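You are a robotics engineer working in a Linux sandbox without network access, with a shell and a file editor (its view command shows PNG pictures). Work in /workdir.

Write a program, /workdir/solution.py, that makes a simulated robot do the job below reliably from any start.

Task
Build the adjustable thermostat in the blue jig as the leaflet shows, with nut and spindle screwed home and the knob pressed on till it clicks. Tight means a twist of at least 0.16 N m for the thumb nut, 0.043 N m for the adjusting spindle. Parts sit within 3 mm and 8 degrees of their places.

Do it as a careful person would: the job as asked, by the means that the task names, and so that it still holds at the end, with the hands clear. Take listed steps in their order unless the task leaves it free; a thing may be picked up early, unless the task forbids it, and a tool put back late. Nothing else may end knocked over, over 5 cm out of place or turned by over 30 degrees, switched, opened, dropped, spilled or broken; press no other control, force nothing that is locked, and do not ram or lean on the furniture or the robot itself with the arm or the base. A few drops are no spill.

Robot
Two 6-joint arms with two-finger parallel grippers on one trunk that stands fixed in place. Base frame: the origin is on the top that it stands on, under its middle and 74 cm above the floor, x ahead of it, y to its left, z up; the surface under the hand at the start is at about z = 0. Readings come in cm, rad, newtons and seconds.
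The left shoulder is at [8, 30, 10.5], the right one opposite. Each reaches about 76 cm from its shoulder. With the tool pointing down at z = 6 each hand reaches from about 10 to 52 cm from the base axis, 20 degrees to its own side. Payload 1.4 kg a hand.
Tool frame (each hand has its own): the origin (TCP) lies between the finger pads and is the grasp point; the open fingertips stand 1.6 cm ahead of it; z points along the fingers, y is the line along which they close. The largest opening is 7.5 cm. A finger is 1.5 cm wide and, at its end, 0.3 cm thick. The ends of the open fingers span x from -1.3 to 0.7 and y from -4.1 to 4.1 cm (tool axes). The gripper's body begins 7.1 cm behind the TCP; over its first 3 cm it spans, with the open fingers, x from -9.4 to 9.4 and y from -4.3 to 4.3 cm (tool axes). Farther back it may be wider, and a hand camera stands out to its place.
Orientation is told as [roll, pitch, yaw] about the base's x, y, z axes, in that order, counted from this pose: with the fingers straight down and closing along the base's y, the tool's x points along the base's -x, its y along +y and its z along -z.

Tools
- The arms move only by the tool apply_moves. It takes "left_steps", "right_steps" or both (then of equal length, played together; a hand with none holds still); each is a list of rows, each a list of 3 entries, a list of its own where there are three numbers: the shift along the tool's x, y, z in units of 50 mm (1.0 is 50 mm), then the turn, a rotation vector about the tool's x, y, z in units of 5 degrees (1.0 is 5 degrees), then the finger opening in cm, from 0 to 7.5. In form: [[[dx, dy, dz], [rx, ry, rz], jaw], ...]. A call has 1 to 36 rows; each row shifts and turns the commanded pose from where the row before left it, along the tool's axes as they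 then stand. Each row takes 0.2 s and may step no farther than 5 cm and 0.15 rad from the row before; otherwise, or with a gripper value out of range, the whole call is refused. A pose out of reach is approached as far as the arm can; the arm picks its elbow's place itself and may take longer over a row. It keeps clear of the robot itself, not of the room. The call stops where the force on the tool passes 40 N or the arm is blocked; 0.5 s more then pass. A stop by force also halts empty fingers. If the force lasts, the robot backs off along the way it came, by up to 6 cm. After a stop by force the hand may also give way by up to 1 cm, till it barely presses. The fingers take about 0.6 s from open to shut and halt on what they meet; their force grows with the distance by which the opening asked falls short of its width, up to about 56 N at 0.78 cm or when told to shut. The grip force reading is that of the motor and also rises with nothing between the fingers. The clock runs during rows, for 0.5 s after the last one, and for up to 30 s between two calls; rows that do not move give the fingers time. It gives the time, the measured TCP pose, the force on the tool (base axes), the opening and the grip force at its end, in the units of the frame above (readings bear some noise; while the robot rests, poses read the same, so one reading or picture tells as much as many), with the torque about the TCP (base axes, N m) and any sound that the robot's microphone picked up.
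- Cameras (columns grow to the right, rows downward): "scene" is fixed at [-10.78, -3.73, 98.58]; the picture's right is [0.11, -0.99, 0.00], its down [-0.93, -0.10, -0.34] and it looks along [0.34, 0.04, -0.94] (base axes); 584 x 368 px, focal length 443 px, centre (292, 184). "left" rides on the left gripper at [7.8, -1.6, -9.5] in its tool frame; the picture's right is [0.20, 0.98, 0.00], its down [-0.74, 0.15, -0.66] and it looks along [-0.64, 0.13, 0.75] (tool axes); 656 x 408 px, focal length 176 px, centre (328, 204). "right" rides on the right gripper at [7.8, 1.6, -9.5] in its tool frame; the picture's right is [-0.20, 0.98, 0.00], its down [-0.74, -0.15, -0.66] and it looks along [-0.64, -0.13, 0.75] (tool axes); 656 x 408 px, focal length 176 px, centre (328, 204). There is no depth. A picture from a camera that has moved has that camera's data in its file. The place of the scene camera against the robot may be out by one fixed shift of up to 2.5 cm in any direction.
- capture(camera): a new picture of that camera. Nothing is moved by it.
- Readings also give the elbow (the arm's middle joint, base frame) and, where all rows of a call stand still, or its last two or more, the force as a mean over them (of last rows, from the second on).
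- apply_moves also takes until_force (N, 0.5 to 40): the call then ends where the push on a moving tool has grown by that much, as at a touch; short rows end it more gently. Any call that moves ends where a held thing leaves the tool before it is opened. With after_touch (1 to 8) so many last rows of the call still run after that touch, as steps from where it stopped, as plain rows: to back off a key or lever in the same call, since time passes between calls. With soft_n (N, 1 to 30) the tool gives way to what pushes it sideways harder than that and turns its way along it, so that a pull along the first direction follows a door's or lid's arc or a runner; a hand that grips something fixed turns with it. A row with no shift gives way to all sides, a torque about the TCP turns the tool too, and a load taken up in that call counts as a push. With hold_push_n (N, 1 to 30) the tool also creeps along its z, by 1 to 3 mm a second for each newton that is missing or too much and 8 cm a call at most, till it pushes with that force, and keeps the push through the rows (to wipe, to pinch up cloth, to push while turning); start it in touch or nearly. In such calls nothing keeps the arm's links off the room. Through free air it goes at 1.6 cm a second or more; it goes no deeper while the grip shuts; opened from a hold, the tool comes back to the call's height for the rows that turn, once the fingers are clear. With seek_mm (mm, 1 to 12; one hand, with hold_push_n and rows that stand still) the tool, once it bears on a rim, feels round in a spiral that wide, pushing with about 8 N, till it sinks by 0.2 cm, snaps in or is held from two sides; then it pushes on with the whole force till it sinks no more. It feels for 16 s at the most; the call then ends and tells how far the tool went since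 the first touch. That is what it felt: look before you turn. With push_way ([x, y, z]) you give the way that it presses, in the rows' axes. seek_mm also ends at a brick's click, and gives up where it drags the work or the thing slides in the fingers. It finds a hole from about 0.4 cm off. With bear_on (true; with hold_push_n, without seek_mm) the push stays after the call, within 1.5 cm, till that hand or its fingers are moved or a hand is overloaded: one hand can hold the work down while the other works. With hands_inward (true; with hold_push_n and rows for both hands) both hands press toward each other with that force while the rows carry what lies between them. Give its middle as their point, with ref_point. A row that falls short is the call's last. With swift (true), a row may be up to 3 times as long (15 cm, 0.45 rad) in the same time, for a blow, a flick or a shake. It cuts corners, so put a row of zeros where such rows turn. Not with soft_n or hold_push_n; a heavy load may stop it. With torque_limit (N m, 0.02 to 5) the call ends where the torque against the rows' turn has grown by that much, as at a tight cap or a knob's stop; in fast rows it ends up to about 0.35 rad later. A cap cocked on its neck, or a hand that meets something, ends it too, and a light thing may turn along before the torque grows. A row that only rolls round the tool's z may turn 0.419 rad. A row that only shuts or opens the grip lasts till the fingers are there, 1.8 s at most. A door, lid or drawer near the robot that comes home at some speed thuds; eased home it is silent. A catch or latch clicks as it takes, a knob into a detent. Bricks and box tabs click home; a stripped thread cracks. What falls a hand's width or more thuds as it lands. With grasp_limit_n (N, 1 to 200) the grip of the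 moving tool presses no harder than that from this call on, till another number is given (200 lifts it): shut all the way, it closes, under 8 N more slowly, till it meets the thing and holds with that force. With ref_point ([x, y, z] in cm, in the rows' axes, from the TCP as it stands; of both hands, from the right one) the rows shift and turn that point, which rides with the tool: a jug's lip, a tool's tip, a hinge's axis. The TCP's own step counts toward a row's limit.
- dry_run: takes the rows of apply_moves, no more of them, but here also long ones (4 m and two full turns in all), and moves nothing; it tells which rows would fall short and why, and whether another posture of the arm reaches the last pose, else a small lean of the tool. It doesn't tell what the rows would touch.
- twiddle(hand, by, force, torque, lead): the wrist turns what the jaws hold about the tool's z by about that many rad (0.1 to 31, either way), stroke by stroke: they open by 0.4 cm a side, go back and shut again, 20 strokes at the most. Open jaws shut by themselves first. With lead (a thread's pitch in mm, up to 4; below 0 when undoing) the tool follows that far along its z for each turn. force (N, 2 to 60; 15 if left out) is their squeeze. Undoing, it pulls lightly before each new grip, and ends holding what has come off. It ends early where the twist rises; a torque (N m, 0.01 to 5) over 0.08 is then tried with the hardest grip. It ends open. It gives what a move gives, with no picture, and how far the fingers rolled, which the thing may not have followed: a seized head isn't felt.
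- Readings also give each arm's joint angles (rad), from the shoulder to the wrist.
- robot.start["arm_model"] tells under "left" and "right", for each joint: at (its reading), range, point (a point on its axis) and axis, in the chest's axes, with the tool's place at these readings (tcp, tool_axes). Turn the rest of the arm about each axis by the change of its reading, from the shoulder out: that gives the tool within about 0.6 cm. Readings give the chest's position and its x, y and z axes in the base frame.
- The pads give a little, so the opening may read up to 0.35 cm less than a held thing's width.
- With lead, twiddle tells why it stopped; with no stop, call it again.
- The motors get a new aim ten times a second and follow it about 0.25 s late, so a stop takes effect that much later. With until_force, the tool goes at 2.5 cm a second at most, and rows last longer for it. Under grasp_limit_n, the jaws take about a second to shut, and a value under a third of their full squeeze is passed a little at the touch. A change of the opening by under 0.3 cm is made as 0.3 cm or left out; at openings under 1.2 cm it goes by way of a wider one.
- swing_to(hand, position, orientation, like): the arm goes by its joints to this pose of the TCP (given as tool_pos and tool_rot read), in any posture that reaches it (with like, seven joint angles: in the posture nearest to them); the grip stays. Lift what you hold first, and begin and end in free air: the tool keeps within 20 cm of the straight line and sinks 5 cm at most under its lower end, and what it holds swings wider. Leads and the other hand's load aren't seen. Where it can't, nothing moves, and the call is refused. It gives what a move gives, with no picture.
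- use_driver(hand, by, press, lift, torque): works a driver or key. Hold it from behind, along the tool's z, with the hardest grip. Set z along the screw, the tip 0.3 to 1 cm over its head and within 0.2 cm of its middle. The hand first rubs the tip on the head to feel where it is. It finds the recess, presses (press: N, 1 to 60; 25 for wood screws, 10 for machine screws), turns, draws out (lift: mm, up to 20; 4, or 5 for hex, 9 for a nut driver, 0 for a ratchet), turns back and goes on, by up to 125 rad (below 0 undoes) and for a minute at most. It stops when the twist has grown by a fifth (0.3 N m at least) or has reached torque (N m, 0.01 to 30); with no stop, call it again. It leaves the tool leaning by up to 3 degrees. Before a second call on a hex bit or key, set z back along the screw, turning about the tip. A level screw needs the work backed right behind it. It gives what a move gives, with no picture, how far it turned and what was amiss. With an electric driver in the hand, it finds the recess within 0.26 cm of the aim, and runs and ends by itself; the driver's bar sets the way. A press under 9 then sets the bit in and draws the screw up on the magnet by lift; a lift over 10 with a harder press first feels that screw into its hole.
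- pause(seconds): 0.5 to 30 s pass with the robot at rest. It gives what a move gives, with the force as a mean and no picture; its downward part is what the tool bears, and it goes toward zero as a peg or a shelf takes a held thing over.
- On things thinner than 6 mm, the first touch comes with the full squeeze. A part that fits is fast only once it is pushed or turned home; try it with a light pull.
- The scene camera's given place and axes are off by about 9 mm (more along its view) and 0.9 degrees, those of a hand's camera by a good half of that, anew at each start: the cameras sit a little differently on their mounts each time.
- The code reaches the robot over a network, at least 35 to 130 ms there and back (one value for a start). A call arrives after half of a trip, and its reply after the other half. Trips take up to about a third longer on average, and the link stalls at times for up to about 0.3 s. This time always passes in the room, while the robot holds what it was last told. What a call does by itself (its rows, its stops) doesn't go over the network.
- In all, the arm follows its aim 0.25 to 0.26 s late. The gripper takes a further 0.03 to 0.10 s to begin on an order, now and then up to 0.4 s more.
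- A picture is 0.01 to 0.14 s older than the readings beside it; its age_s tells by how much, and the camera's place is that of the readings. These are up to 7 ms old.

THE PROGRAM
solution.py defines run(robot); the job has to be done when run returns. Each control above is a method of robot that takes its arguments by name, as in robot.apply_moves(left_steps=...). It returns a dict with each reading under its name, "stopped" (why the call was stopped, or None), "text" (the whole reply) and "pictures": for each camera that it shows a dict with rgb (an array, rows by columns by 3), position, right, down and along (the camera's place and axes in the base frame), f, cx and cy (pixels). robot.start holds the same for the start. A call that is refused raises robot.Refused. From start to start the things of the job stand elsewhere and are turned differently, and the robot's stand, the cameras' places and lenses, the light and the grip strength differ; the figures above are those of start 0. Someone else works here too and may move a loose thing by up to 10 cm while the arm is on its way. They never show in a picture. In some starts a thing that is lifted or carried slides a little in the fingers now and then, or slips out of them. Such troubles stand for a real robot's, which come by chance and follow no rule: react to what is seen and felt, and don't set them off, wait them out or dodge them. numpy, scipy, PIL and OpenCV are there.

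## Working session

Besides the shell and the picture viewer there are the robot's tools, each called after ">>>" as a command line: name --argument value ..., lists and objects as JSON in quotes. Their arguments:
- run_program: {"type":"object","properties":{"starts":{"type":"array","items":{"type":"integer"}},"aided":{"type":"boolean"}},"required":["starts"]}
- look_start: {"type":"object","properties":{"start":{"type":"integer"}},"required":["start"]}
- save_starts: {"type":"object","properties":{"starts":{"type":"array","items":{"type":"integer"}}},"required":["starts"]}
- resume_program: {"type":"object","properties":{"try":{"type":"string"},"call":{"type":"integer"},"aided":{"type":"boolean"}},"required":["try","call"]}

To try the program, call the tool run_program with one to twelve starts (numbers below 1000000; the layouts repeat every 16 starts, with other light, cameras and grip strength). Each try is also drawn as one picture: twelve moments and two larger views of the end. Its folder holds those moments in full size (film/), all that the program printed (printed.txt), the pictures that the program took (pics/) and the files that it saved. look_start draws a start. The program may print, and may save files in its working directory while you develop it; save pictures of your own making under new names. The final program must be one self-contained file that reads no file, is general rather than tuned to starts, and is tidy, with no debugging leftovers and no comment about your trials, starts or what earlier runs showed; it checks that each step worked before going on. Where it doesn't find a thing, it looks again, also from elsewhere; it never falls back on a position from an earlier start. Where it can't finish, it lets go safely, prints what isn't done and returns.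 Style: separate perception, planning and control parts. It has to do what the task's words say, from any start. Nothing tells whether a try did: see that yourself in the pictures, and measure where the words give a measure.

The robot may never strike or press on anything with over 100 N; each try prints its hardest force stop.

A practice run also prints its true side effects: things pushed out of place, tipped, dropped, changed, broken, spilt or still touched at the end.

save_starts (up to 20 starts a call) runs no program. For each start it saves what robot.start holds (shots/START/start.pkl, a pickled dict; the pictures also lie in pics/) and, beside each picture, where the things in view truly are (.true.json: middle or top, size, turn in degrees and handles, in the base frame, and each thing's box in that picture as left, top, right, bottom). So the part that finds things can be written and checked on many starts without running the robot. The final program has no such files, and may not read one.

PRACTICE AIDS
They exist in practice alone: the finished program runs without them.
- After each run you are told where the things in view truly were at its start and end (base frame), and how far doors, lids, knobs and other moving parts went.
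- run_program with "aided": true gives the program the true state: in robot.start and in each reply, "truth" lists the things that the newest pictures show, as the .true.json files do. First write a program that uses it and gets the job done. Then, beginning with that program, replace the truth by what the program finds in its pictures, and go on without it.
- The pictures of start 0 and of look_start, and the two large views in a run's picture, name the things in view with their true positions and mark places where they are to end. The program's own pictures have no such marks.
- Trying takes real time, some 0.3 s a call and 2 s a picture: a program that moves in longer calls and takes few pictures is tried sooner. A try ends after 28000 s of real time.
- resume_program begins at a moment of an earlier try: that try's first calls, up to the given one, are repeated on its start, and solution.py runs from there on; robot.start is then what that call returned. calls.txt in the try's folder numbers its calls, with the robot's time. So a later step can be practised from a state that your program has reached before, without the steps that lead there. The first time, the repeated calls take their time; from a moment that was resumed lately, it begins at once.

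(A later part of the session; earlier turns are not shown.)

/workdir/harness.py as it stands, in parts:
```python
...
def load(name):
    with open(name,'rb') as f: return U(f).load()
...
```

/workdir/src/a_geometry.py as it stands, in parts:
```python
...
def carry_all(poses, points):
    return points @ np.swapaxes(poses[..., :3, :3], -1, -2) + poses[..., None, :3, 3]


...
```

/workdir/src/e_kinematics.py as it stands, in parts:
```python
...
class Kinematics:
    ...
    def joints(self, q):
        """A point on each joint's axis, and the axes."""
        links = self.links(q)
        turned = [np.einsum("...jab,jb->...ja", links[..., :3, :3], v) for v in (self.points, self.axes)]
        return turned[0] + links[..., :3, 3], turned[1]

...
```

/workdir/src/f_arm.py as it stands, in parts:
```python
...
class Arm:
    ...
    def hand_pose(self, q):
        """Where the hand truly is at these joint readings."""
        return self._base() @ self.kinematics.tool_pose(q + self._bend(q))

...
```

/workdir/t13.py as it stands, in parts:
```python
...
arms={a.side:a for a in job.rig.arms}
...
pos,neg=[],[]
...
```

```bash
cd /workdir && cat src/d_find.py
```

```text
from c_fit import *
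# =============================================================================
# Perception: finding things on the table
# =============================================================================

CELL = 0.5
CELLS = np.stack(np.meshgrid(np.arange(-6, 70, CELL), np.arange(-76, 76, CELL), indexing="ij"), -1)
SQUARE_ON = -np.pi / 2       # the yaw of something that faces the robot
FAR_EDGE = 54.0              # nothing farther ahead can be picked up


def at_level(places, level):
    return np.concatenate([places, np.broadcast_to(level, places.shape[:-1])[..., None]], -1)


def box_sum(layer, size):
    """For each cell, the sum over a box of this size around it."""
    cells = tuple(int(s / CELL) // 2 * 2 + 1 for s in size)
    return cv2.boxFilter(layer.astype(np.float32), -1, cells, normalize=False, borderType=cv2.BORDER_CONSTANT)


def distances_to(mask):
    return cv2.distanceTransform((~mask).astype(np.uint8), cv2.DIST_L2, 5) * CELL


def grown(mask, by):
    return distances_to(mask) <= by


def around(point, radius):
    return np.linalg.norm(CELLS - point[:2], axis=-1) < radius


def at_cells(layer, points):
    """What the layer holds in the cells that these points lie over."""
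    cells = np.clip(np.rint((points[..., :2] - CELLS[0, 0]) / CELL).astype(int), 0, np.array(layer.shape) - 1)
    return layer[cells[..., 0], cells[..., 1]]


def footprint(things):
    """The cells that the things stand on."""
    points, mask = at_level(CELLS, 0.1).reshape(-1, 3), np.zeros(CELLS.shape[:2], bool)
    for thing in things:
        mask |= thing.shape.distance(carry(inverse(thing.world), points), 0.1).reshape(mask.shape) < 0.1
    return mask


class Still(View):
    """A frozen view, made ready for searching; `scenery` is what is known to stand on the table."""
    COARSE = 4

    def __init__(self, view, scenery=()):
        self.__dict__.update(view.__dict__, tints=tint_maps(view.rgb, True))
        pixels = np.stack(np.meshgrid(*(np.arange(0, size, self.COARSE) + 1.5 for size in self.size)), -1)
        rays, kernel = self.rays(pixels.reshape(-1, 2)), np.ones((3, 3), np.uint8)
        robot, known = (np.minimum(first_hits(solids, self.camera.place, rays)[0], 1e3).reshape(pixels.shape[:2])
                        for solids in (self.solids, scenery))
        self.ranges = np.where(cv2.erode(robot, kernel) < 1e3, -1.0, cv2.dilate(known, kernel))
        backed = cv2.resize(np.uint8(self.ranges < 1e3), self.size, interpolation=cv2.INTER_NEAREST)
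        self.tints[..., LIGHT] += self.tints[..., DARK] // 4 * 3 * backed      # on a fixture, any grey stands out
        self.tints[..., BLACK] = cv2.dilate(self.tints[..., BLACK], kernel)
        self.blot_out(())

    def blot_out(self, parts):
        """Hides the parts that have been told, so that they are not mistaken for others."""
        mask = np.zeros(self.size[::-1], np.uint8)
        for part in parts:
            pixels, depth = self.project(carry(part.world, part.shape.edges[::3, :3]))
            if depth.min() > 1:
                cv2.fillConvexPoly(mask, cv2.convexHull(np.int32(np.rint(pixels))), 1)
        self.untold = cv2.dilate(mask, np.ones((3, 3), np.uint8)) == 0

    def sample(self, points, facing=UP):
        """The row and column of points on a surface, and the pixels per cm that each is seen with (0: hidden)."""
        pixels, depth = self.project(points)
        framed = self.holds(pixels) & (depth > 1)
        x, y = np.moveaxis(np.rint(pixels * framed[..., None]).astype(int), -1, 0)
        towards = self.camera.place - points
        distance, height = np.linalg.norm(towards, axis=-1), np.maximum((towards * facing).sum(-1), 0)
        seen = framed & (distance < self.ranges[y // self.COARSE, x // self.COARSE] + 0.5) & (height > 0.4 * distance)
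        return (y, x), seen * np.minimum(self.focal * np.sqrt(height / np.maximum(depth, 1) ** 3), 1.3 * self.focal / distance)


def tints_at(stills, points, tints=slice(None), facing=UP):
    """The tints that the stills show at these points, the sharpest counting most, and where they show any."""
    total, weights = 0, 0
    for still in stills:
        pixel, sharpness = still.sample(points, facing)
        weight = np.minimum(sharpness, 10.0) ** 3
        shown = still.tints[(*pixel, tints)]
        total, weights = total + (shown.T * (weight * still.untold[pixel]).T).T, weights + weight
    return (total.T / np.maximum(255 * weights.T, 1e-6)).T, weights > 0


def covered(stills, level):
    """How sure it is that something other than the table lies in each cell: every still that sees it says so."""
    bare, seen = np.zeros(CELLS.shape[:2]), np.zeros(CELLS.shape[:2], bool)
    for still in stills:
        pixel, sharpness = still.sample(at_level(CELLS, level))
        dark, black, pale = np.moveaxis(still.tints[pixel][..., DARK:] / 255, -1, 0)
        bare = np.maximum(bare, (sharpness > 2) * (dark + black) * (1 - pale))
        seen |= sharpness > 2
    return seen * (1 - bare), seen


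def find_fixtures(stills):
    """Rough poses of the jig, the board and the rack: patches of their colour with bare table around."""
    tints, seen = tints_at(stills, at_level(CELLS, 1.2))
    found = {}
    for name, paint in (("jig", "blue"), ("board", "green"), ("rack", "green")):
        size = np.ptp(SHAPES[name].box, axis=0)[:2]
        colour, table = tints[..., TINT_OF[paint]], tints[..., DARK] + tints[..., BLACK]
        inside = box_sum(colour, size) / (box_sum(seen, size) + 0.15 * size.prod() / CELL ** 2)
        border = box_sum(table, size + 5) - box_sum(table, size)
        score = inside * border / (box_sum(seen, size + 5) - box_sum(seen, size) + 20 / CELL ** 2)
        best = np.unravel_index(score.argmax(), score.shape)
        if score[best] > 0.2:
            found[name] = pose((*CELLS[best], 0), SQUARE_ON)
            tints[(np.abs(CELLS - CELLS[best]) < size[::-1] / 2 + 2).all(-1), TINT_OF[paint]] = 0
    return found


def find_leaflets(stills):
    """The standing leaflets: long straight borders, facing the robot, between the table and a pale sheet."""
    pale, count = np.zeros((2, *CELLS.shape[:2]))
    for still in stills:
        pixel, sharpness = still.sample(at_level(CELLS, 0.0))
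        pale, count = pale + (sharpness > 2) * still.tints[(*pixel, PALE)] / 255, count + (sharpness > 2)
    pale, seen = pale / np.maximum(count, 1), count > 0
    width, leaflets = SHAPES["leaflet"].box[1, 0] * 2, []
    along, across = np.arange(-90, 90, CELL), np.arange(20, 80, CELL)

    def turned(layer, yaw):
        """The layer in the axes of a leaflet with this yaw: rows lead away from the robot."""
        places = carry(pose(rotation=yaw), at_level(np.stack(np.meshgrid(along, across), -1), 0.0))
        return cv2.remap(layer.astype(np.float32), np.float32((places[..., :2] - CELLS[0, 0])[..., ::-1] / CELL), None,
                         cv2.INTER_LINEAR)
    while len(leaflets) < 3:
        best = (0.15,)
        for yaw in SQUARE_ON + np.radians(np.arange(-70, 71, 1.5)):
            sheet, table, known = (box_sum(turned(layer, yaw), (0, 2.5)) / 5 for layer in (pale, seen - pale, seen))
            border = np.roll(sheet, -3, 0) * np.roll(table, 3, 0)
            score = box_sum(1.3 * border - 0.3 * np.roll(known, -3, 0), (width - 1, 0)) * CELL / width
            row, column = np.unravel_index(score.argmax(), score.shape)
            best = max(best, (score[row, column], yaw, along[column], across[row]))
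        if len(best) == 1:
            break
        leaflets.append(Frame(pose(rotation=best[1]) @ pose((*best[2:], 0)), None, SHAPES["leaflet"], "leaflet"))
        pale, seen = (layer * ~grown(footprint(leaflets), 3.0) for layer in (pale, seen))
    return leaflets


def find_strangers(stills, things):
    """The cells in which something stands that is none of the known things."""
    tints = tints_at(stills, at_level(CELLS, 0.6))[0]
    filled = (tints[..., :LIGHT].sum(-1) > 0.4) | ((covered(stills, 0.4)[0] > 0.5) & (tints[..., LIGHT] > 0.4))
    filled &= ~grown(footprint(things), 1.3) & (CELLS[..., 0] < FAR_EDGE)
    return filled & (box_sum(filled, (2.0, 2.0)) * CELL ** 2 > 1.2)


# =============================================================================
# Perception: telling the parts
# =============================================================================

Guess = collections.namedtuple("Guess", "score where")
BY_SIZE = ("bracket", "bridge", "bimetal", "copper", "brass", "spindle", "spacer", "ring", "nut", "knob", "washer", "tube", "pin")
CLARITY = {"knob": 0.75, "nut": 0.75}      # the share of their edges that show at best
LIKELY, SURE = 0.75, 1.1                   # scores of guesses
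LEVELS = {"jig": (2.19,), "board": (BOARD_TOP, PEG_SEAT), "rack": (RACK_FLOOR, RAIL_TOP)}


def attitudes_of(name):
    return ["lying"] if name == "spindle" else ["upright"]


class Stencil:
    """Points on a part at rest over the origin and around it, the way they face, and the part's tints."""
    INNER = 24

    def __init__(self, name, attitude):
        shape, step, random = SHAPES[name], 0.05, np.random.default_rng(0)
        rest = pose(rotation=ATTITUDES[attitude])
        corners = carry(rest, np.vstack([shape.edges[:, :3], np.zeros(3)]))
        low, high = corners.min(0), corners.max(0)
        places = np.stack(np.meshgrid(*(np.arange(low[k] - 1, high[k] + 1, step) for k in (0, 1))), -1)
        eye = np.array([0, 0, 500.0])
        rays = unit(at_level(places, 0.0).reshape(-1, 3) - eye)
        distance, _, piece = first_hits([Frame(rest, None, shape)], eye, rays)
        solid = np.isfinite(distance).reshape(places.shape[:2])
        depth, gap = (cv2.distanceTransform(np.uint8(mask), cv2.DIST_L2, 5).ravel() * step for mask in (solid, ~solid))
        inner = np.r_[depth.argmax(), random.choice(np.flatnonzero(depth > min(0.1, 0.6 * depth.max())), self.INNER - 1)]
        outer = random.choice(np.flatnonzero((gap > 0.35) & (gap < 0.6)), 20)
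        tops = eye + rays[inner] * distance[inner, None]
        origin = np.r_[tops[0, :2], low[2]]
        self.rest, self.probes = pose(-origin) @ rest, 1
        self.points = np.vstack([tops, at_level(places.reshape(-1, 2)[outer], np.median(tops[:, 2]))]) - origin
        self.facing = np.tile(UP, (len(self.points), 1))
        self.tints = np.array([TINT_OF.get(shape.pieces[k].paint, BLACK) for k in piece[np.r_[inner, 20 * [inner[0]]]]])
        if name == "knob" and attitude != "lying":
            self._use_wall(shape.box[1, 0])

    def _use_wall(self, radius):
        """For a round part whose ends shine like the table."""
        count, inner = np.arange(len(self.points)), np.arange(len(self.points)) < self.INNER
        outward = np.c_[np.cos(2.4 * count), np.sin(2.4 * count), 0 * count]
        self.points = np.where(inner[:, None], radius * outward + np.outer(0.5 + count % 3 / 4, UP), (radius + 0.6) * outward)
        self.facing, self.probes = np.where(inner[:, None], outward, unit(outward + UP)), 5

    def contrast(self, stills, poses, stride=1):
        """How much more the part's tints show in it than around it, with the stencil at each of these poses."""
        points, facing = carry_all(poses, self.points[::stride]), self.facing[::stride] @ np.swapaxes(poses[:, :3, :3], 1, 2)
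        shown, seen = tints_at(stills, points, self.tints[::stride], facing)
        inner, outer = (((shown * seen)[:, some].sum(1) + guess) / (seen[:, some].sum(1) + 1)
                        for some, guess in ((slice(self.INNER // stride), 0.2), (slice(self.INNER // stride, None), 0.2)))
        return inner - outer


stencil = functools.cache(Stencil)


def resting_places(area, fixtures, fine):
    """Points of the area on the table and on the fixtures' ledges."""
    shifts = CELL * np.array([(0, 0), (0.5, 0), (0, 0.5), (0.5, 0.5)][:4 if fine else 1])
    layers = [(area & ~footprint(fixtures), 0.0)]
    for fixture in fixtures:
        for level in LEVELS[fixture.name]:
            ledge = footprint([fixture])
            if level == PEG_SEAT:
                pegs = carry(fixture.world, at_level(np.array(BOARD_PEGS), 0.0))[:, :2]
                ledge &= np.linalg.norm(CELLS[:, :, None] - pegs, axis=-1).min(-1) < 1.4
            layers.append((area & ledge, level))
    return np.vstack([at_level(CELLS[mask] + shift, level) for mask, level in layers for shift in shifts])


def likely_poses(stills, name, attitude, places, count=20):
    """The poses at which the part's tints show in it and not around it, best first."""
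    pattern = stencil(name, attitude)
    probes = slice(pattern.probes)
    shown = tints_at(stills, places[:, None] + pattern.points[probes], pattern.tints[probes], pattern.facing[probes])[0].max(1)
    places = places[np.argsort(-shown)[:min((shown > 0.08).sum(), 2000 * pattern.probes)]]
    period = 2 * np.pi if attitude == "lying" else np.pi / 12 if name in ROUND else np.pi / 2 if name == "tube" else 2 * np.pi
    yaws = np.arange(0, period - 0.01, np.pi / 12)
    place, yaw = np.indices((len(places), len(yaws))).reshape(2, -1)
    poses = np.array([pose(rotation=angle) for angle in yaws])[yaw]
    poses[:, :3, 3], yaws = places[place], yaws[yaw]
    for stride, keep in ((4, 1500), (1, 500)):
        contrast = pattern.contrast(stills, poses, stride)
        best = np.argsort(-contrast)[:min(keep, (contrast > 0.08).sum())]
        poses, yaws = poses[best], yaws[best]
    found = []
    while len(poses) and len(found) < count:
        found.append(poses[0] @ pattern.rest)
        apart = np.abs(poses[:, :3, 3] - poses[0, :3, 3]) > [0.8, 0.8, 0.1]
        distinct = apart.any(1) | (np.abs(wrap(yaws - yaws[0], period)) > 0.6)
        poses, yaws = poses[distinct], yaws[distinct]
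    return found


def appraise(stills, name, attitude, where, others):
    """Fits a part near this pose to the stills that show it best; edges and tints make up the score."""
    belief, pattern = Belief(), stencil(name, attitude)
    on_rails = abs(carry(where, carry(inverse(pattern.rest), np.zeros(3)))[2] - RAIL_TOP) < 0.01
    part = belief.reset(Frame(where, None, SHAPES[name], name), spread(0.0, 0.0))
    belief.widen(part, spread((0.33, 0.33, 0.02 + 0.1 * on_rails), (0.005 + 0.08 * on_rails,) * 2 + (0.12,)), np.eye(3))
    laid, inner = where @ inverse(pattern.rest), slice(pattern.INNER)
    sharpness = np.array([np.minimum(still.sample(carry(laid, pattern.points[inner]), pattern.facing[inner])[1], 12).mean()
                          for still in stills])
    views = [copy.copy(stills[k]) for k in np.argsort(-sharpness)[:4] if sharpness[k] > 0.55 * sharpness.max()]
    if not views:
        return Guess(0.0, where)
    for view in views:
        view.camera = belief.reset(Frame(view.camera.world), spread(0.05, 0.003))
    fit = Fit(belief, [(view, [part]) for view in views], others)
    edges = min(fit.match(part) / CLARITY.get(name, 1.0), 1.0) * fit.seen(part) / (fit.seen(part) + 4)
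    return Guess(edges + 0.5 * min(pattern.contrast(stills, (part.world @ inverse(pattern.rest))[None])[0], 0.85), part.world)


def is_alike(name, first, second):
    """Whether the part looks the same at both poses."""
    twist = twist_between(first, second)
    turned = tilt_of(inverse(first) @ second) if name in (*ROUND, "tube") else np.linalg.norm(twist[3:])
    return np.linalg.norm(twist[:3]) < 0.6 and turned < 0.4


def guess_part(stills, name, attitudes, places, others):
    """The distinct poses that a part may have, best first."""
    guesses = []
    for attitude in attitudes:
        for rank, where in enumerate(likely_poses(stills, name, attitude, places)):
            if rank > 5 and max(guess.score for guess in guesses) > SURE:
                break
            guesses.append(appraise(stills, name, attitude, where, others))
    guesses.sort(key=lambda guess: -guess.score)
    return [guess for k, guess in enumerate(guesses) if not any(is_alike(name, guess.where, g.where) for g in guesses[:k])]
```

```bash
cd /workdir && cat > t14.py <<'E'
from t13 import *
seen=set()
for side,ps,t in out:
    k=re.sub(r'[\d.]+','',t)[:60]+re.sub(r'[\d.]+','',t)[-90:]
    if k not in seen and len(seen)<7: seen.add(k); print(side,len(ps),t[:900],'\n')
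E
./py t14.py; grep -h "heard" runs/022_start1/log.txt | head -5 | cut -c1-300; grep -h "objection" runs/022_start3/log.txt | cut -c1-330 | tail -4
```

```text
Counter({"row : the arm would meet the robot's body": 479, 'ok': 220, 'row : the arm would meet the other arm': 1})
left 36 every row is in reach 

left 36 left hand would fall short: row 27, 28, 29, 30, 31, 32, 33, 34, 35, 36 (row 27: the arm would meet the robot's body; short by 1.0 cm and 0.017 rad; no clear posture reaches the last pose from here) 

left 36 left hand would fall short: row 28, 29, 30, 31, 32, 33, 34, 35, 36 (row 28: the arm would meet the robot's body; short by 0.4 cm and 0.0 rad; no clear posture reaches the last pose from here; it does with the tool turned by [-0.157, 0.209, -0.017] rad about the base axes) 

left 36 left hand would fall short: row 18, 19, 20, 21, 22, 23, 24, 25, 26, 27, 28, 29, 30, 31, 32, 33, 34, 35, 36 (row 18: the arm would meet the robot's body; short by 0.9 cm and 0.035 rad; no clear posture reaches the last pose from here; it does with the tool turned by [0.035, -0.244, -0.105] rad about the base axes) 

left 36 left hand would fall short: row 33, 34, 35, 36 (row 33: the arm would meet the robot's body; short by 0.5 cm and 0.017 rad; no clear posture reaches the last pose from here; it does with the tool turned by [0.227, -0.122, -0.052] rad about the base axes) 

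left 36 left hand would fall short: row 34 (row 34: the arm would meet the robot's body; short by 0.4 cm and 0.017 rad; no clear posture reaches the last pose from here) 

left 36 left hand would fall short: row 25, 26, 27, 28, 29, 30, 31, 32, 33, 34, 35, 36 (row 25: the arm would meet the robot's body; short by 1.1 cm and 0.0 rad; no clear posture reaches the last pose from here) 

[1681 3356s] TEXT apply_moves None ["right joints allow a turn about the tool's z of: [2.269, -1.92]", 'heard: snap'] ['left_mean force', 'right_mean force', "right joints allow a turn about the tool's z of", 'heard']
[702 889s] objection 1 left hand would fall short: row 1 (row 1: the arm would meet the other arm; short by 31.6 cm and 0.646 rad; another posture of the arm reaches the last pose)
[910 1136s] objection 1 right hand would fall short: row 1 (row 1: the arm would meet the other arm; short by 22.0 cm and 1.065 rad; another posture of the arm reaches the last pose)
[911 1137s] objection 1 right hand would fall short: row 1 (row 1: the arm would meet the other arm; short by 21.5 cm and 1.396 rad; another posture of the arm reaches the last pose)
[1014 1271s] objection 24 right hand would fall short: row 2, 3 (row 2: the arm would meet the robot's body; short by 0.8 cm and 0.07 rad; another posture of the arm reaches the last pose)
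```

```bash
cd /workdir && cat > t14.py <<'E'
from t13 import *
from scipy.optimize import minimize,least_squares
import scipy.special as sp
def prep(items):
    H,P=[],[]
    for side,q in items:
        a=arms[side]; H.append(a.hand_pose(q)); P.append(a.kinematics.joints(q)[0])
    return np.array(H),np.array(P)
bad=prep([(s,q) for s,q,_ in pos]); good=prep([(s,q0) for s,_,q0 in pos]); ng=prep(neg[::6])
print(bad[1][0].round(1), np.linalg.norm(bad[0][:,:3,3]-good[0][:,:3,3],axis=1).mean())
# where is the hand, relative to the base axis, at the boundary?
H,P=bad
hb=carry_all(H,HAND_BALLS[:,:3])
def model(x,D):
    H,P=D
    hb=carry_all(H,np.c_[x[:9],HAND_BALLS[:,1],x[9:18]]); hb=np.concatenate([hb,P[:,4:5]],1); hr=x[18:28]
    sh=np.linspace(0,1,6)[1:,None]
    up=P[:,2:3]*(1-sh)+P[:,1:2]*sh
    base=P[:,:1]+np.array([[x[28],0,x[29]],[x[30],0,x[31]]])
    bb=np.concatenate([up,base],1); br=x[32:39]
    own=(np.linalg.norm(hb[:,:,None]-bb[:,None],axis=-1)-hr[:,None]-br).reshape(len(H),-1)
    tr=np.linalg.norm(hb[...,:2]-[x[39],0],axis=-1)-hr-x[40]
    return np.c_[own,tr]
x0=np.r_[HAND_BALLS[:,0],HAND_BALLS[:,2],BALL_RADII[:10],0,0,0,-4,BALL_RADII[-7:],0,4]
def res(x,T):
    f=lambda D:-T*sp.logsumexp(-model(x,D)/T,axis=1)
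    return np.r_[np.maximum(f(bad),0),np.minimum(f(good),0),np.minimum(f(ng),0),0.6*(x-x0)*np.r_[np.full(18,W),np.ones(23)]]
for W in (30,1):
  x=x0
  for T in (0.5,0.15):
    x=least_squares(res,x,args=(T,),loss='soft_l1').x
  print(W,'hx',x[:9].round(1),'\nhz',x[9:18].round(1),'\nhr',x[18:28].round(1),'\nbase',x[28:32].round(1),'br',x[32:39].round(1),'trunk',x[39:].round(1))
  print('bad',np.percentile(model(x,bad).min(1),[5,25,50,75,90,97,100]).round(1),'good',np.percentile(model(x,good).min(1),[0,5,25,50,75,95]).round(1),'neg',np.percentile(model(x,ng).min(1),[0,1,5]).round(1))
E
time ./py t14.py
```

```text
Counter({"row : the arm would meet the robot's body": 479, 'ok': 220, 'row : the arm would meet the other arm': 1})
[[ 6.  30.   6.4]
 [ 5.3 31.9 10.5]
 [ 9.5 20.9 34.1]
 [ 0.5 44.1 30.3]
 [-0.4 46.5 22.3]
 [ 1.4 42.4 19.5]] 0.8935397730380074
30 hx [-0.  -1.2 -3.  -4.4 -4.4 -4.4 -4.4  8.4  3. ] 
hz [ -0.   -2.5  -5.   -8.   -8.  -12.5 -16.6 -10.4 -13. ] 
hr [1.2 2.7 6.9 5.3 5.1 4.1 3.7 1.4 0.2 2.8] 
base [-2.  -3.9 -0.1 -4. ] br [4.8 4.8 4.2 3.7 3.9 9.6 6.9] trunk [-2.3  2.2]
bad [-2.2 -0.9 -0.1  0.8  1.6  2.4  4.6] good [-4.5 -1.6 -0.2  0.5  1.4  2.8] neg [-3.8 -1.   0.7]
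1 hx [-0.8 -1.3 -3.  -2.7 -2.7 -4.3 -5.3  9.   4.3] 
hz [ -0.6  -2.6  -5.   -5.3  -5.1 -12.4 -16.4 -14.1 -12.9] 
hr [1.4 2.6 3.4 6.  5.8 3.9 3.6 1.9 1.9 2.6] 
base [-0.9  0.7 -2.3 -4.9] br [4.8 5.5 3.1 5.1 3.2 6.7 9.8] trunk [-0.1  0.4]
bad [-2.2 -0.8 -0.1  0.5  1.5  2.8  5.9] good [-3.5 -1.4 -0.2  0.5  1.2  2.8] neg [-2.7 -0.6  0.6]
real	2m18.499s
user	1m56.615s
sys	0m36.965s
```

```bash
cd /workdir && grep -h "PUSH" runs/022_start1/log.txt runs/022_start15/log.txt | cut -c1-150 | head -24; grep -n "TEXT\|RECOVER" runs/022_start9/log.txt | cut -c1-260 | tail -5; tail -5 runs/022_start12/log.txt | cut -c1-250; ./py - <<'E'
from harness import *
job,_,_=load('runs/022_start3/ck_0.pkl'); print(job.rig.arms[0].kinematics.range)
E
```

```text
[1663 3255s] PUSH 3 [1.9, 3.7, 3.6] [27.6   0.43  7.98] T[27.5, 0.4, 8.8] 102/2 z[7.9, 9.7]
[1666 3274s] PUSH 6 [1.6, 3.7, 8.6] [27.59  0.47  7.92] T[27.5, 0.4, 8.8] 102/1 z[7.9, 9.7]
[1669 3294s] PUSH 9 [0.4, 0.8, 8.9] [27.56  0.49  7.92] T[27.5, 0.4, 8.8] 102/1 z[7.9, 9.7]
[1672 3310s] PUSH 12 [-1.4, -1.4, 10.3] [27.57  0.45  7.91] T[27.5, 0.4, 8.8] 102/1 z[7.9, 9.7]
[1675 3327s] PUSH 15 [-1.5, -1.3, 12.2] [27.56  0.48  7.93] T[27.5, 0.4, 8.8] 102/1 z[7.9, 9.7]
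[1678 3341s] PUSH 18 [-1.8, -2.5, 15.0] [27.59  0.52  7.93] T[27.5, 0.4, 8.8] 102/1 z[7.9, 9.7]
[1681 3356s] PUSH 21 [-1.5, -1.9, 17.1] [27.62  0.46  7.83] T[27.5, 0.4, 8.7] 102/1 z[7.8, 9.6]
[1684 3381s] PUSH 24 [0.4, 0.8, 23.4] [27.58  0.39  7.76] T[27.5, 0.3, 8.7] 102/0 z[7.8, 9.6]
[1687 3403s] PUSH 27 [0.1, 3.0, 25.5] [27.55  0.36  7.66] T[27.5, 0.3, 8.7] 102/0 z[7.8, 9.6]
[1690 3426s] PUSH 30 [-0.6, 1.8, 28.0] [27.61  0.39  7.62] T[27.5, 0.3, 8.7] 102/0 z[7.8, 9.6]
[1551 2870s] PUSH 3 [1.5, 3.1, 1.3] [ 23.09 -10.03   8.03] T[22.5, -9.6, 8.9] -122/1 z[8.0, 9.8]
[1554 2885s] PUSH 6 [1.5, 2.5, 6.4] [22.95 -9.96  7.95] T[22.4, -9.6, 8.8] -122/1 z[7.9, 9.7]
[1557 2898s] PUSH 9 [2.4, 0.9, 10.0] [22.94 -9.93  7.96] T[22.4, -9.6, 8.8] -123/1 z[7.9, 9.7]
[1560 2912s] PUSH 12 [1.1, 0.1, 11.6] [22.94 -9.96  7.96] T[22.4, -9.6, 8.8] -123/1 z[7.9, 9.7]
[1563 2925s] PUSH 15 [0.0, 0.5, 14.3] [22.98 -9.95  7.96] T[22.4, -9.6, 8.8] -123/1 z[7.9, 9.7]
[1566 2937s] PUSH 18 [0.8, 0.3, 16.3] [22.99 -9.98  7.94] T[22.4, -9.6, 8.8] -123/1 z[7.9, 9.7]
[1569 2949s] PUSH 21 [0.0, 0.3, 18.2] [22.95 -9.94  7.92] T[22.4, -9.6, 8.8] -123/1 z[7.9, 9.7]
[1572 2963s] PUSH 24 [1.3, 1.1, 21.5] [22.99 -9.97  7.86] T[22.4, -9.6, 8.7] -123/1 z[7.8, 9.6]
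[1575 2977s] PUSH 27 [1.1, 1.9, 25.8] [ 22.97 -10.06   7.74] T[22.4, -9.6, 8.7] -122/1 z[7.8, 9.6]
[1578 2991s] PUSH 30 [1.2, 1.3, 27.3] [ 22.94 -10.03   7.73] T[22.4, -9.7, 8.7] -122/1 z[7.8, 9.6]
17:[58 72s] TEXT apply_moves None ['left hand out of reach, approached as far as the arm can: row 12 (row 12: joint 4 at its end (1 is at the shoulder); short by 0.9 cm and 0.035 rad)', "left joints allow a turn about the tool's z of: [0.0, 0.0]"] ['left hand 
  File "/workdir/src/i_job.py", line 402, in carry_out
    raise Setback(f"the {step.name} could not be fitted")
f_arm.Setback: the bracket could not be fitted

[935 1152s] route left 1 1.5s [43.  29.9 28.5]
[[-2.58  3.02]
 [-1.54  2.06]
 [ 0.03  3.05]
 [-1.54  1.54]
 [ 0.03  3.11]
 [-2.06  2.06]]
```

```bash
cd /workdir && grep -v "look\|settle\|objection\|route\|viewpoint" runs/022_start12/log.txt | cut -c1-220 | sed -n 1,60p; sed -n 12,24p runs/022_start9/log.txt | cut -c1-200
```

```text
[5 5s] fingers left 7.51 0.96 [ 8.3  -1.85 -9.59] [0.6 0.3 0.2 2.8 3.8 2.2]
[7 6s] fingers left 2.96 0.73 [ 8.3  -1.82 -9.59] [0.3 0.3 0.2 2.5 2.  1.2]
[9 8s] fingers left 0.00 0.90 [ 8.31 -1.79 -9.6 ] [0.2 0.2 0.2 2.3 1.3 1.1]
[14 13s] fingers right 7.51 0.94 [ 8.04  1.16 -9.81] [0.6 0.3 0.2 2.6 4.1 2.1]
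[16 14s] fingers right 2.96 0.77 [ 8.03  1.19 -9.8 ] [0.4 0.3 0.2 2.3 2.5 1.4]
[18 15s] fingers right 0.00 0.92 [ 8.03  1.17 -9.81] [0.2 0.2 0.2 2.1 1.4 1.1]
[46 55s] SCENERY True 5.3s {'jig': array([22.81,  5.89]), 'board': array([ 26.73, -14.1 ]), 'rack': array([27.36, 25.91])} [(array([44.22, -5.46]), -88), (array([ 44.07, -65.62]), -89)]
[155 168s] IDENT bracket 20 7.1s ['1.41', '1.33', '1.03'] 2 [14.07 14.1   0.01] -23/0 T[13.9, 14.2, 2.1] -22/0 z[0.0, 4.2]
[155 175s] IDENT bridge 20 7.4s ['1.34', '1.16', '0.66'] 0 [33.05 28.69  1.49] -87/2 T[32.9, 26.4, 1.8] -87/0 z[1.4, 2.1]
[155 182s] IDENT bimetal 20 6.7s ['1.40', '0.82', '0.76'] 0 [19.49 25.86  1.86] -88/18 T[19.2, 24.1, 1.7] -88/18 z[0.5, 2.9]
[155 185s] IDENT copper 20 3.2s ['1.31', '1.00', '0.77'] 0 [23.21 26.62  1.45] -86/1 T[22.9, 26.5, 1.6] -86/0 z[1.4, 1.8]
[155 191s] IDENT brass 20 5.3s ['1.44', '1.22', '0.91'] 0 [29.49 26.33  1.5 ] -90/0 T[29.2, 25.8, 1.4] -90/0 z[1.1, 1.6]
[155 197s] IDENT spindle 20 6.1s ['1.30', '1.00', '0.77'] 0 [11.94 -4.73  0.9 ] -5/90 T[13.9, -5.5, 0.9] 155/90 z[0.0, 1.8]
[155 200s] IDENT spacer 20 3.0s ['1.29', '1.29', '1.28'] 0 [ 20.52 -14.16   2.41] 0/0 T[20.5, -14.0, 2.7] -90/0 z[2.4, 3.0]
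[155 202s] IDENT spacer 20 2.4s ['1.29', '1.28', '0.86'] 0 [ 31.36 -14.08   1.6 ] -0/0 T[31.3, -13.9, 1.9] -63/0 z[1.6, 2.2]
[155 205s] IDENT spacer 20 2.6s ['1.28', '0.86', '0.77'] 0 [ 24.35 -13.63   1.61] 0/0 T[24.3, -13.5, 1.9] -86/0 z[1.6, 2.2]
[155 207s] IDENT ring 20 2.1s ['1.24', '0.87', '0.28'] 0 [ 25.34 -18.57   2.4 ] -0/0 T[25.3, -18.4, 2.6] -90/0 z[2.4, 2.8]
[155 209s] IDENT nut 20 1.9s ['1.26', '0.94', '0.93'] 0 [35.42 -2.24  0.  ] 0/0 T[35.3, -2.1, 0.6] 121/0 z[0.0, 1.2]
[155 212s] IDENT knob 20 3.6s ['1.28', '0.57', '0.46'] 0 [ 33.64 -25.41  -0.  ] -0/0 T[33.5, -25.1, 0.9] -126/0 z[0.0, 1.7]
[155 215s] IDENT washer 20 2.9s ['1.42', '0.74', '0.66'] 0 [25.45 -9.72  2.4 ] -0/0 T[25.3, -9.6, 2.5] -90/0 z[2.4, 2.6]
[155 219s] IDENT tube 20 3.5s ['1.24', '1.00', '0.29'] 0 [40.65 15.28  0.  ] 18/0 T[40.4, 15.5, 1.0] -71/0 z[0.0, 2.1]
[155 221s] IDENT pin 20 2.2s ['1.21', '0.66', '0.55'] 0 [ 5.74 -5.58 -0.  ] -0/0 T[5.6, -5.5, 0.7] -152/0 z[0.0, 1.3]
[165 242s] IDENT bracket 22 2.9s ['0.79', '0.77', '0.65'] 2 [44.46 12.05 -0.  ] 93/0 T[13.9, 14.2, 2.1] -22/0 z[0.0, 4.2]
[203 277s] REFIT [''] 0.56 -> 0.56 [0.6 0.9 -1.2|4 -1 -2]
[212 291s] IDENT bracket 28 3.6s ['0.96', '0.81', '0.79'] 1 [44.17 12.19 -0.  ] -88/0 T[13.9, 14.2, 2.1] -22/0 z[0.0, 4.2]
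[212 291s] CHECKPOINT 0 call 212
[212 291s] transfer bracket [44.17 12.19 -0.  ] 0.2s None
[212 291s] transfer bracket [32.  9.  0.] 0.2s 2.06 left contact [-2.1   0.12  1.5 ] toolz [ 0.  0. -1.] toolx [0.82 0.58 0.  ] [-1.  0. -0.]
[212 291s] transfer bracket [44.17 12.19 -0.  ] 0.2s None
[212 292s] transfer bracket [33.5  7.5  0. ] 0.4s 1.73 right contact [-2.1  -0.12  1.5 ] toolz [ 0.  0. -1.] toolx [-1.   -0.03  0.  ] [ 1. -0.  0.]
[212 292s] transfer bracket [44.17 12.19 -0.  ] 0.2s None
[212 292s] transfer bracket [32.5  6.5  0. ] 0.1s 2.13 left contact [-2.1   0.12  1.5 ] toolz [ 0.  0. -1.] toolx [-0.82  0.58  0.  ] [-1.  0. -0.]
[212 292s] transfer bracket [44.17 12.19 -0.  ] 0.2s None
[212 292s] transfer bracket [32.  10.5  0. ] 0.1s 2.18 left contact [3.42 0.   1.4 ] toolz [ 0.  0. -1.] toolx [-0.83  0.56  0.  ] [ 0.  1. -0.]
[212 293s] transfer bracket [44.17 12.19 -0.  ] 0.3s None
[212 293s] transfer bracket [32.5  9.5  0. ] 0.2s 2.18 left contact [3.42 0.   1.4 ] toolz [ 0.  0. -1.] toolx [-0.84  0.54  0.  ] [ 0.  1. -0.]
[212 293s] transfer bracket [44.17 12.19 -0.  ] 0.2s None
[212 293s] transfer bracket [32.5  6.   0. ] 0.4s 1.88 left contact [ 3.42 -0.    1.4 ] toolz [ 0.  0. -1.] toolx [-0.12 -0.99  0.  ] [ 0.  1. -0.]
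[212 294s] transfer bracket [44.17 12.19 -0.  ] 0.2s None
[212 294s] transfer bracket [34.   7.5  0. ] 0.1s 2.13 left contact [3.42 0.   1.4 ] toolz [ 0.  0. -1.] toolx [0.42 0.91 0.  ] [ 0.  1. -0.]
[212 294s] transfer bracket [44.17 12.19 -0.  ] 0.2s None
[212 294s] transfer bracket [34.  9.  0.] 0.1s 2.16 left contact [-1.98  0.    1.5 ] toolz [ 0.  0. -1.] toolx [-0.85  0.52  0.  ] [ 0.  1. -0.]
[212 294s] transfer bracket [44.17 12.19 -0.  ] 0.2s None
[212 294s] transfer bracket [33.5  6.5  0. ] 0.2s 2.15 left contact [3.42 0.   1.4 ] toolz [ 0.  0. -1.] toolx [0.02 1.   0.  ] [ 0.  1. -0.]
[212 295s] transfer bracket [44.17 12.19 -0.  ] 0.2s None
[212 295s] transfer bracket [32.5 11.5  0. ] 0.3s 2.04 left contact [ 3.42 -0.    1.4 ] toolz [ 0.  0. -1.] toolx [-0.11 -0.99  0.  ] [ 0.  1. -0.]
[212 295s] transfer bracket [44.17 12.19 -0.  ] 0.4s None
[212 295s] transfer bracket [32.  7.  0.] 0.1s 2.08 left contact [3.3  0.12 1.4 ] toolz [ 0.  0. -1.] toolx [0.31 0.95 0.  ] [-1.  0. -0.]
[212 296s] transfer bracket [44.17 12.19 -0.  ] 0.2s None
[212 296s] transfer bracket [33.   8.5  0. ] 0.1s 2.16 left contact [ 3.42 -0.    1.4 ] toolz [ 0.  0. -1.] toolx [-0.44  0.9   0.  ] [ 0.  1. -0.]
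[212 296s] transfer bracket [44.17 12.19 -0.  ] 0.3s None
[212 296s] transfer bracket [34.5 10.   0. ] 0.1s 2.15 left contact [-1.98 -0.    1.5 ] toolz [ 0.  0. -1.] toolx [-0.94  0.33  0.  ] [ 0.  1. -0.]
[212 296s] transfer bracket [44.17 12.19 -0.  ] 0.2s None
[212 297s] transfer bracket [33.   5.5  0. ] 0.4s 1.81 right contact [-2.1  -0.12  1.5 ] toolz [ 0.  0. -1.] toolx [-0.99 -0.17  0.  ] [ 1. -0.  0.]
[212 297s] transfer bracket [44.17 12.19 -0.  ] 0.2s None
[212 297s] transfer bracket [34.5  8.5  0. ] 0.1s 2.07 left contact [3.3  0.12 1.4 ] toolz [ 0.  0. -1.] toolx [0.46 0.89 0.  ] [-1.  0. -0.]
[212 297s] transfer bracket [44.17 12.19 -0.  ] 0.2s None
[212 297s] transfer bracket [32.   8.5  0. ] 0.1s 2.09 left contact [3.3  0.12 1.4 ] toolz [ 0.  0. -1.] toolx [0.1  0.99 0.  ] [-1.  0. -0.]
[212 297s] transfer bracket [44.17 12.19 -0.  ] 0.2s None
[212 297s] transfer bracket [34.  8.  0.] 0.1s 2.12 left contact [3.42 0.   1.4 ] toolz [ 0.  0. -1.] toolx [-0.38 -0.93  0.  ] [ 0.  1. -0.]
[52 62s] viewpoint left 0.9s [ 7.29 13.71  1.  ] [-3.8  -2.33 22.61]
[54 64s]   look2 jig=0.99/208 board=0.81/75 rack=0.70/239 l[-1.4 -0.4 2.6|-13 -11 3]
[55 65s] objection 1 left hand would fall short: row 1 (row 1: joint 4 at its end (1 is at the shoulder); short by 23.2 cm and 0.698 rad; another posture of the arm reaches the last pose)
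[56 66s] route left 4 0.6s [12.1 45.1 12.9]
[56 66s] viewpoint left 1.2s [14.65 38.81  1.  ] [-11.39   0.28  18.27]
[58 72s] TEXT apply_moves None ['left hand out of reach, approached as far as the arm can: row 12 (row 12: joint 4 at its end (1 is at the shoulder); short by 0.9 cm and 0.035 rad)', "left joints allo
[60 73s] route left 0 0.1s [17.  42.2 13.3]
[61 73s] route left 0 0.1s [18.6 43.3 13.2]
[62 73s] route left 0 0.1s [14.1 46.6 14.5]
[63 73s] objection 1 left hand would fall short: row 1 (row 1: joint 4 at its end (1 is at the shoulder); short by 15.1 cm and 1.833 rad; another posture of the arm reaches the last pose)
[63 73s] route left 0 0.1s [15.5 43.8 14.5]
[64 74s] route left 0 0.1s [22.7 44.8 13.8]
[65 74s] route left 0 0.1s [17.9 46.6 13.8]
```

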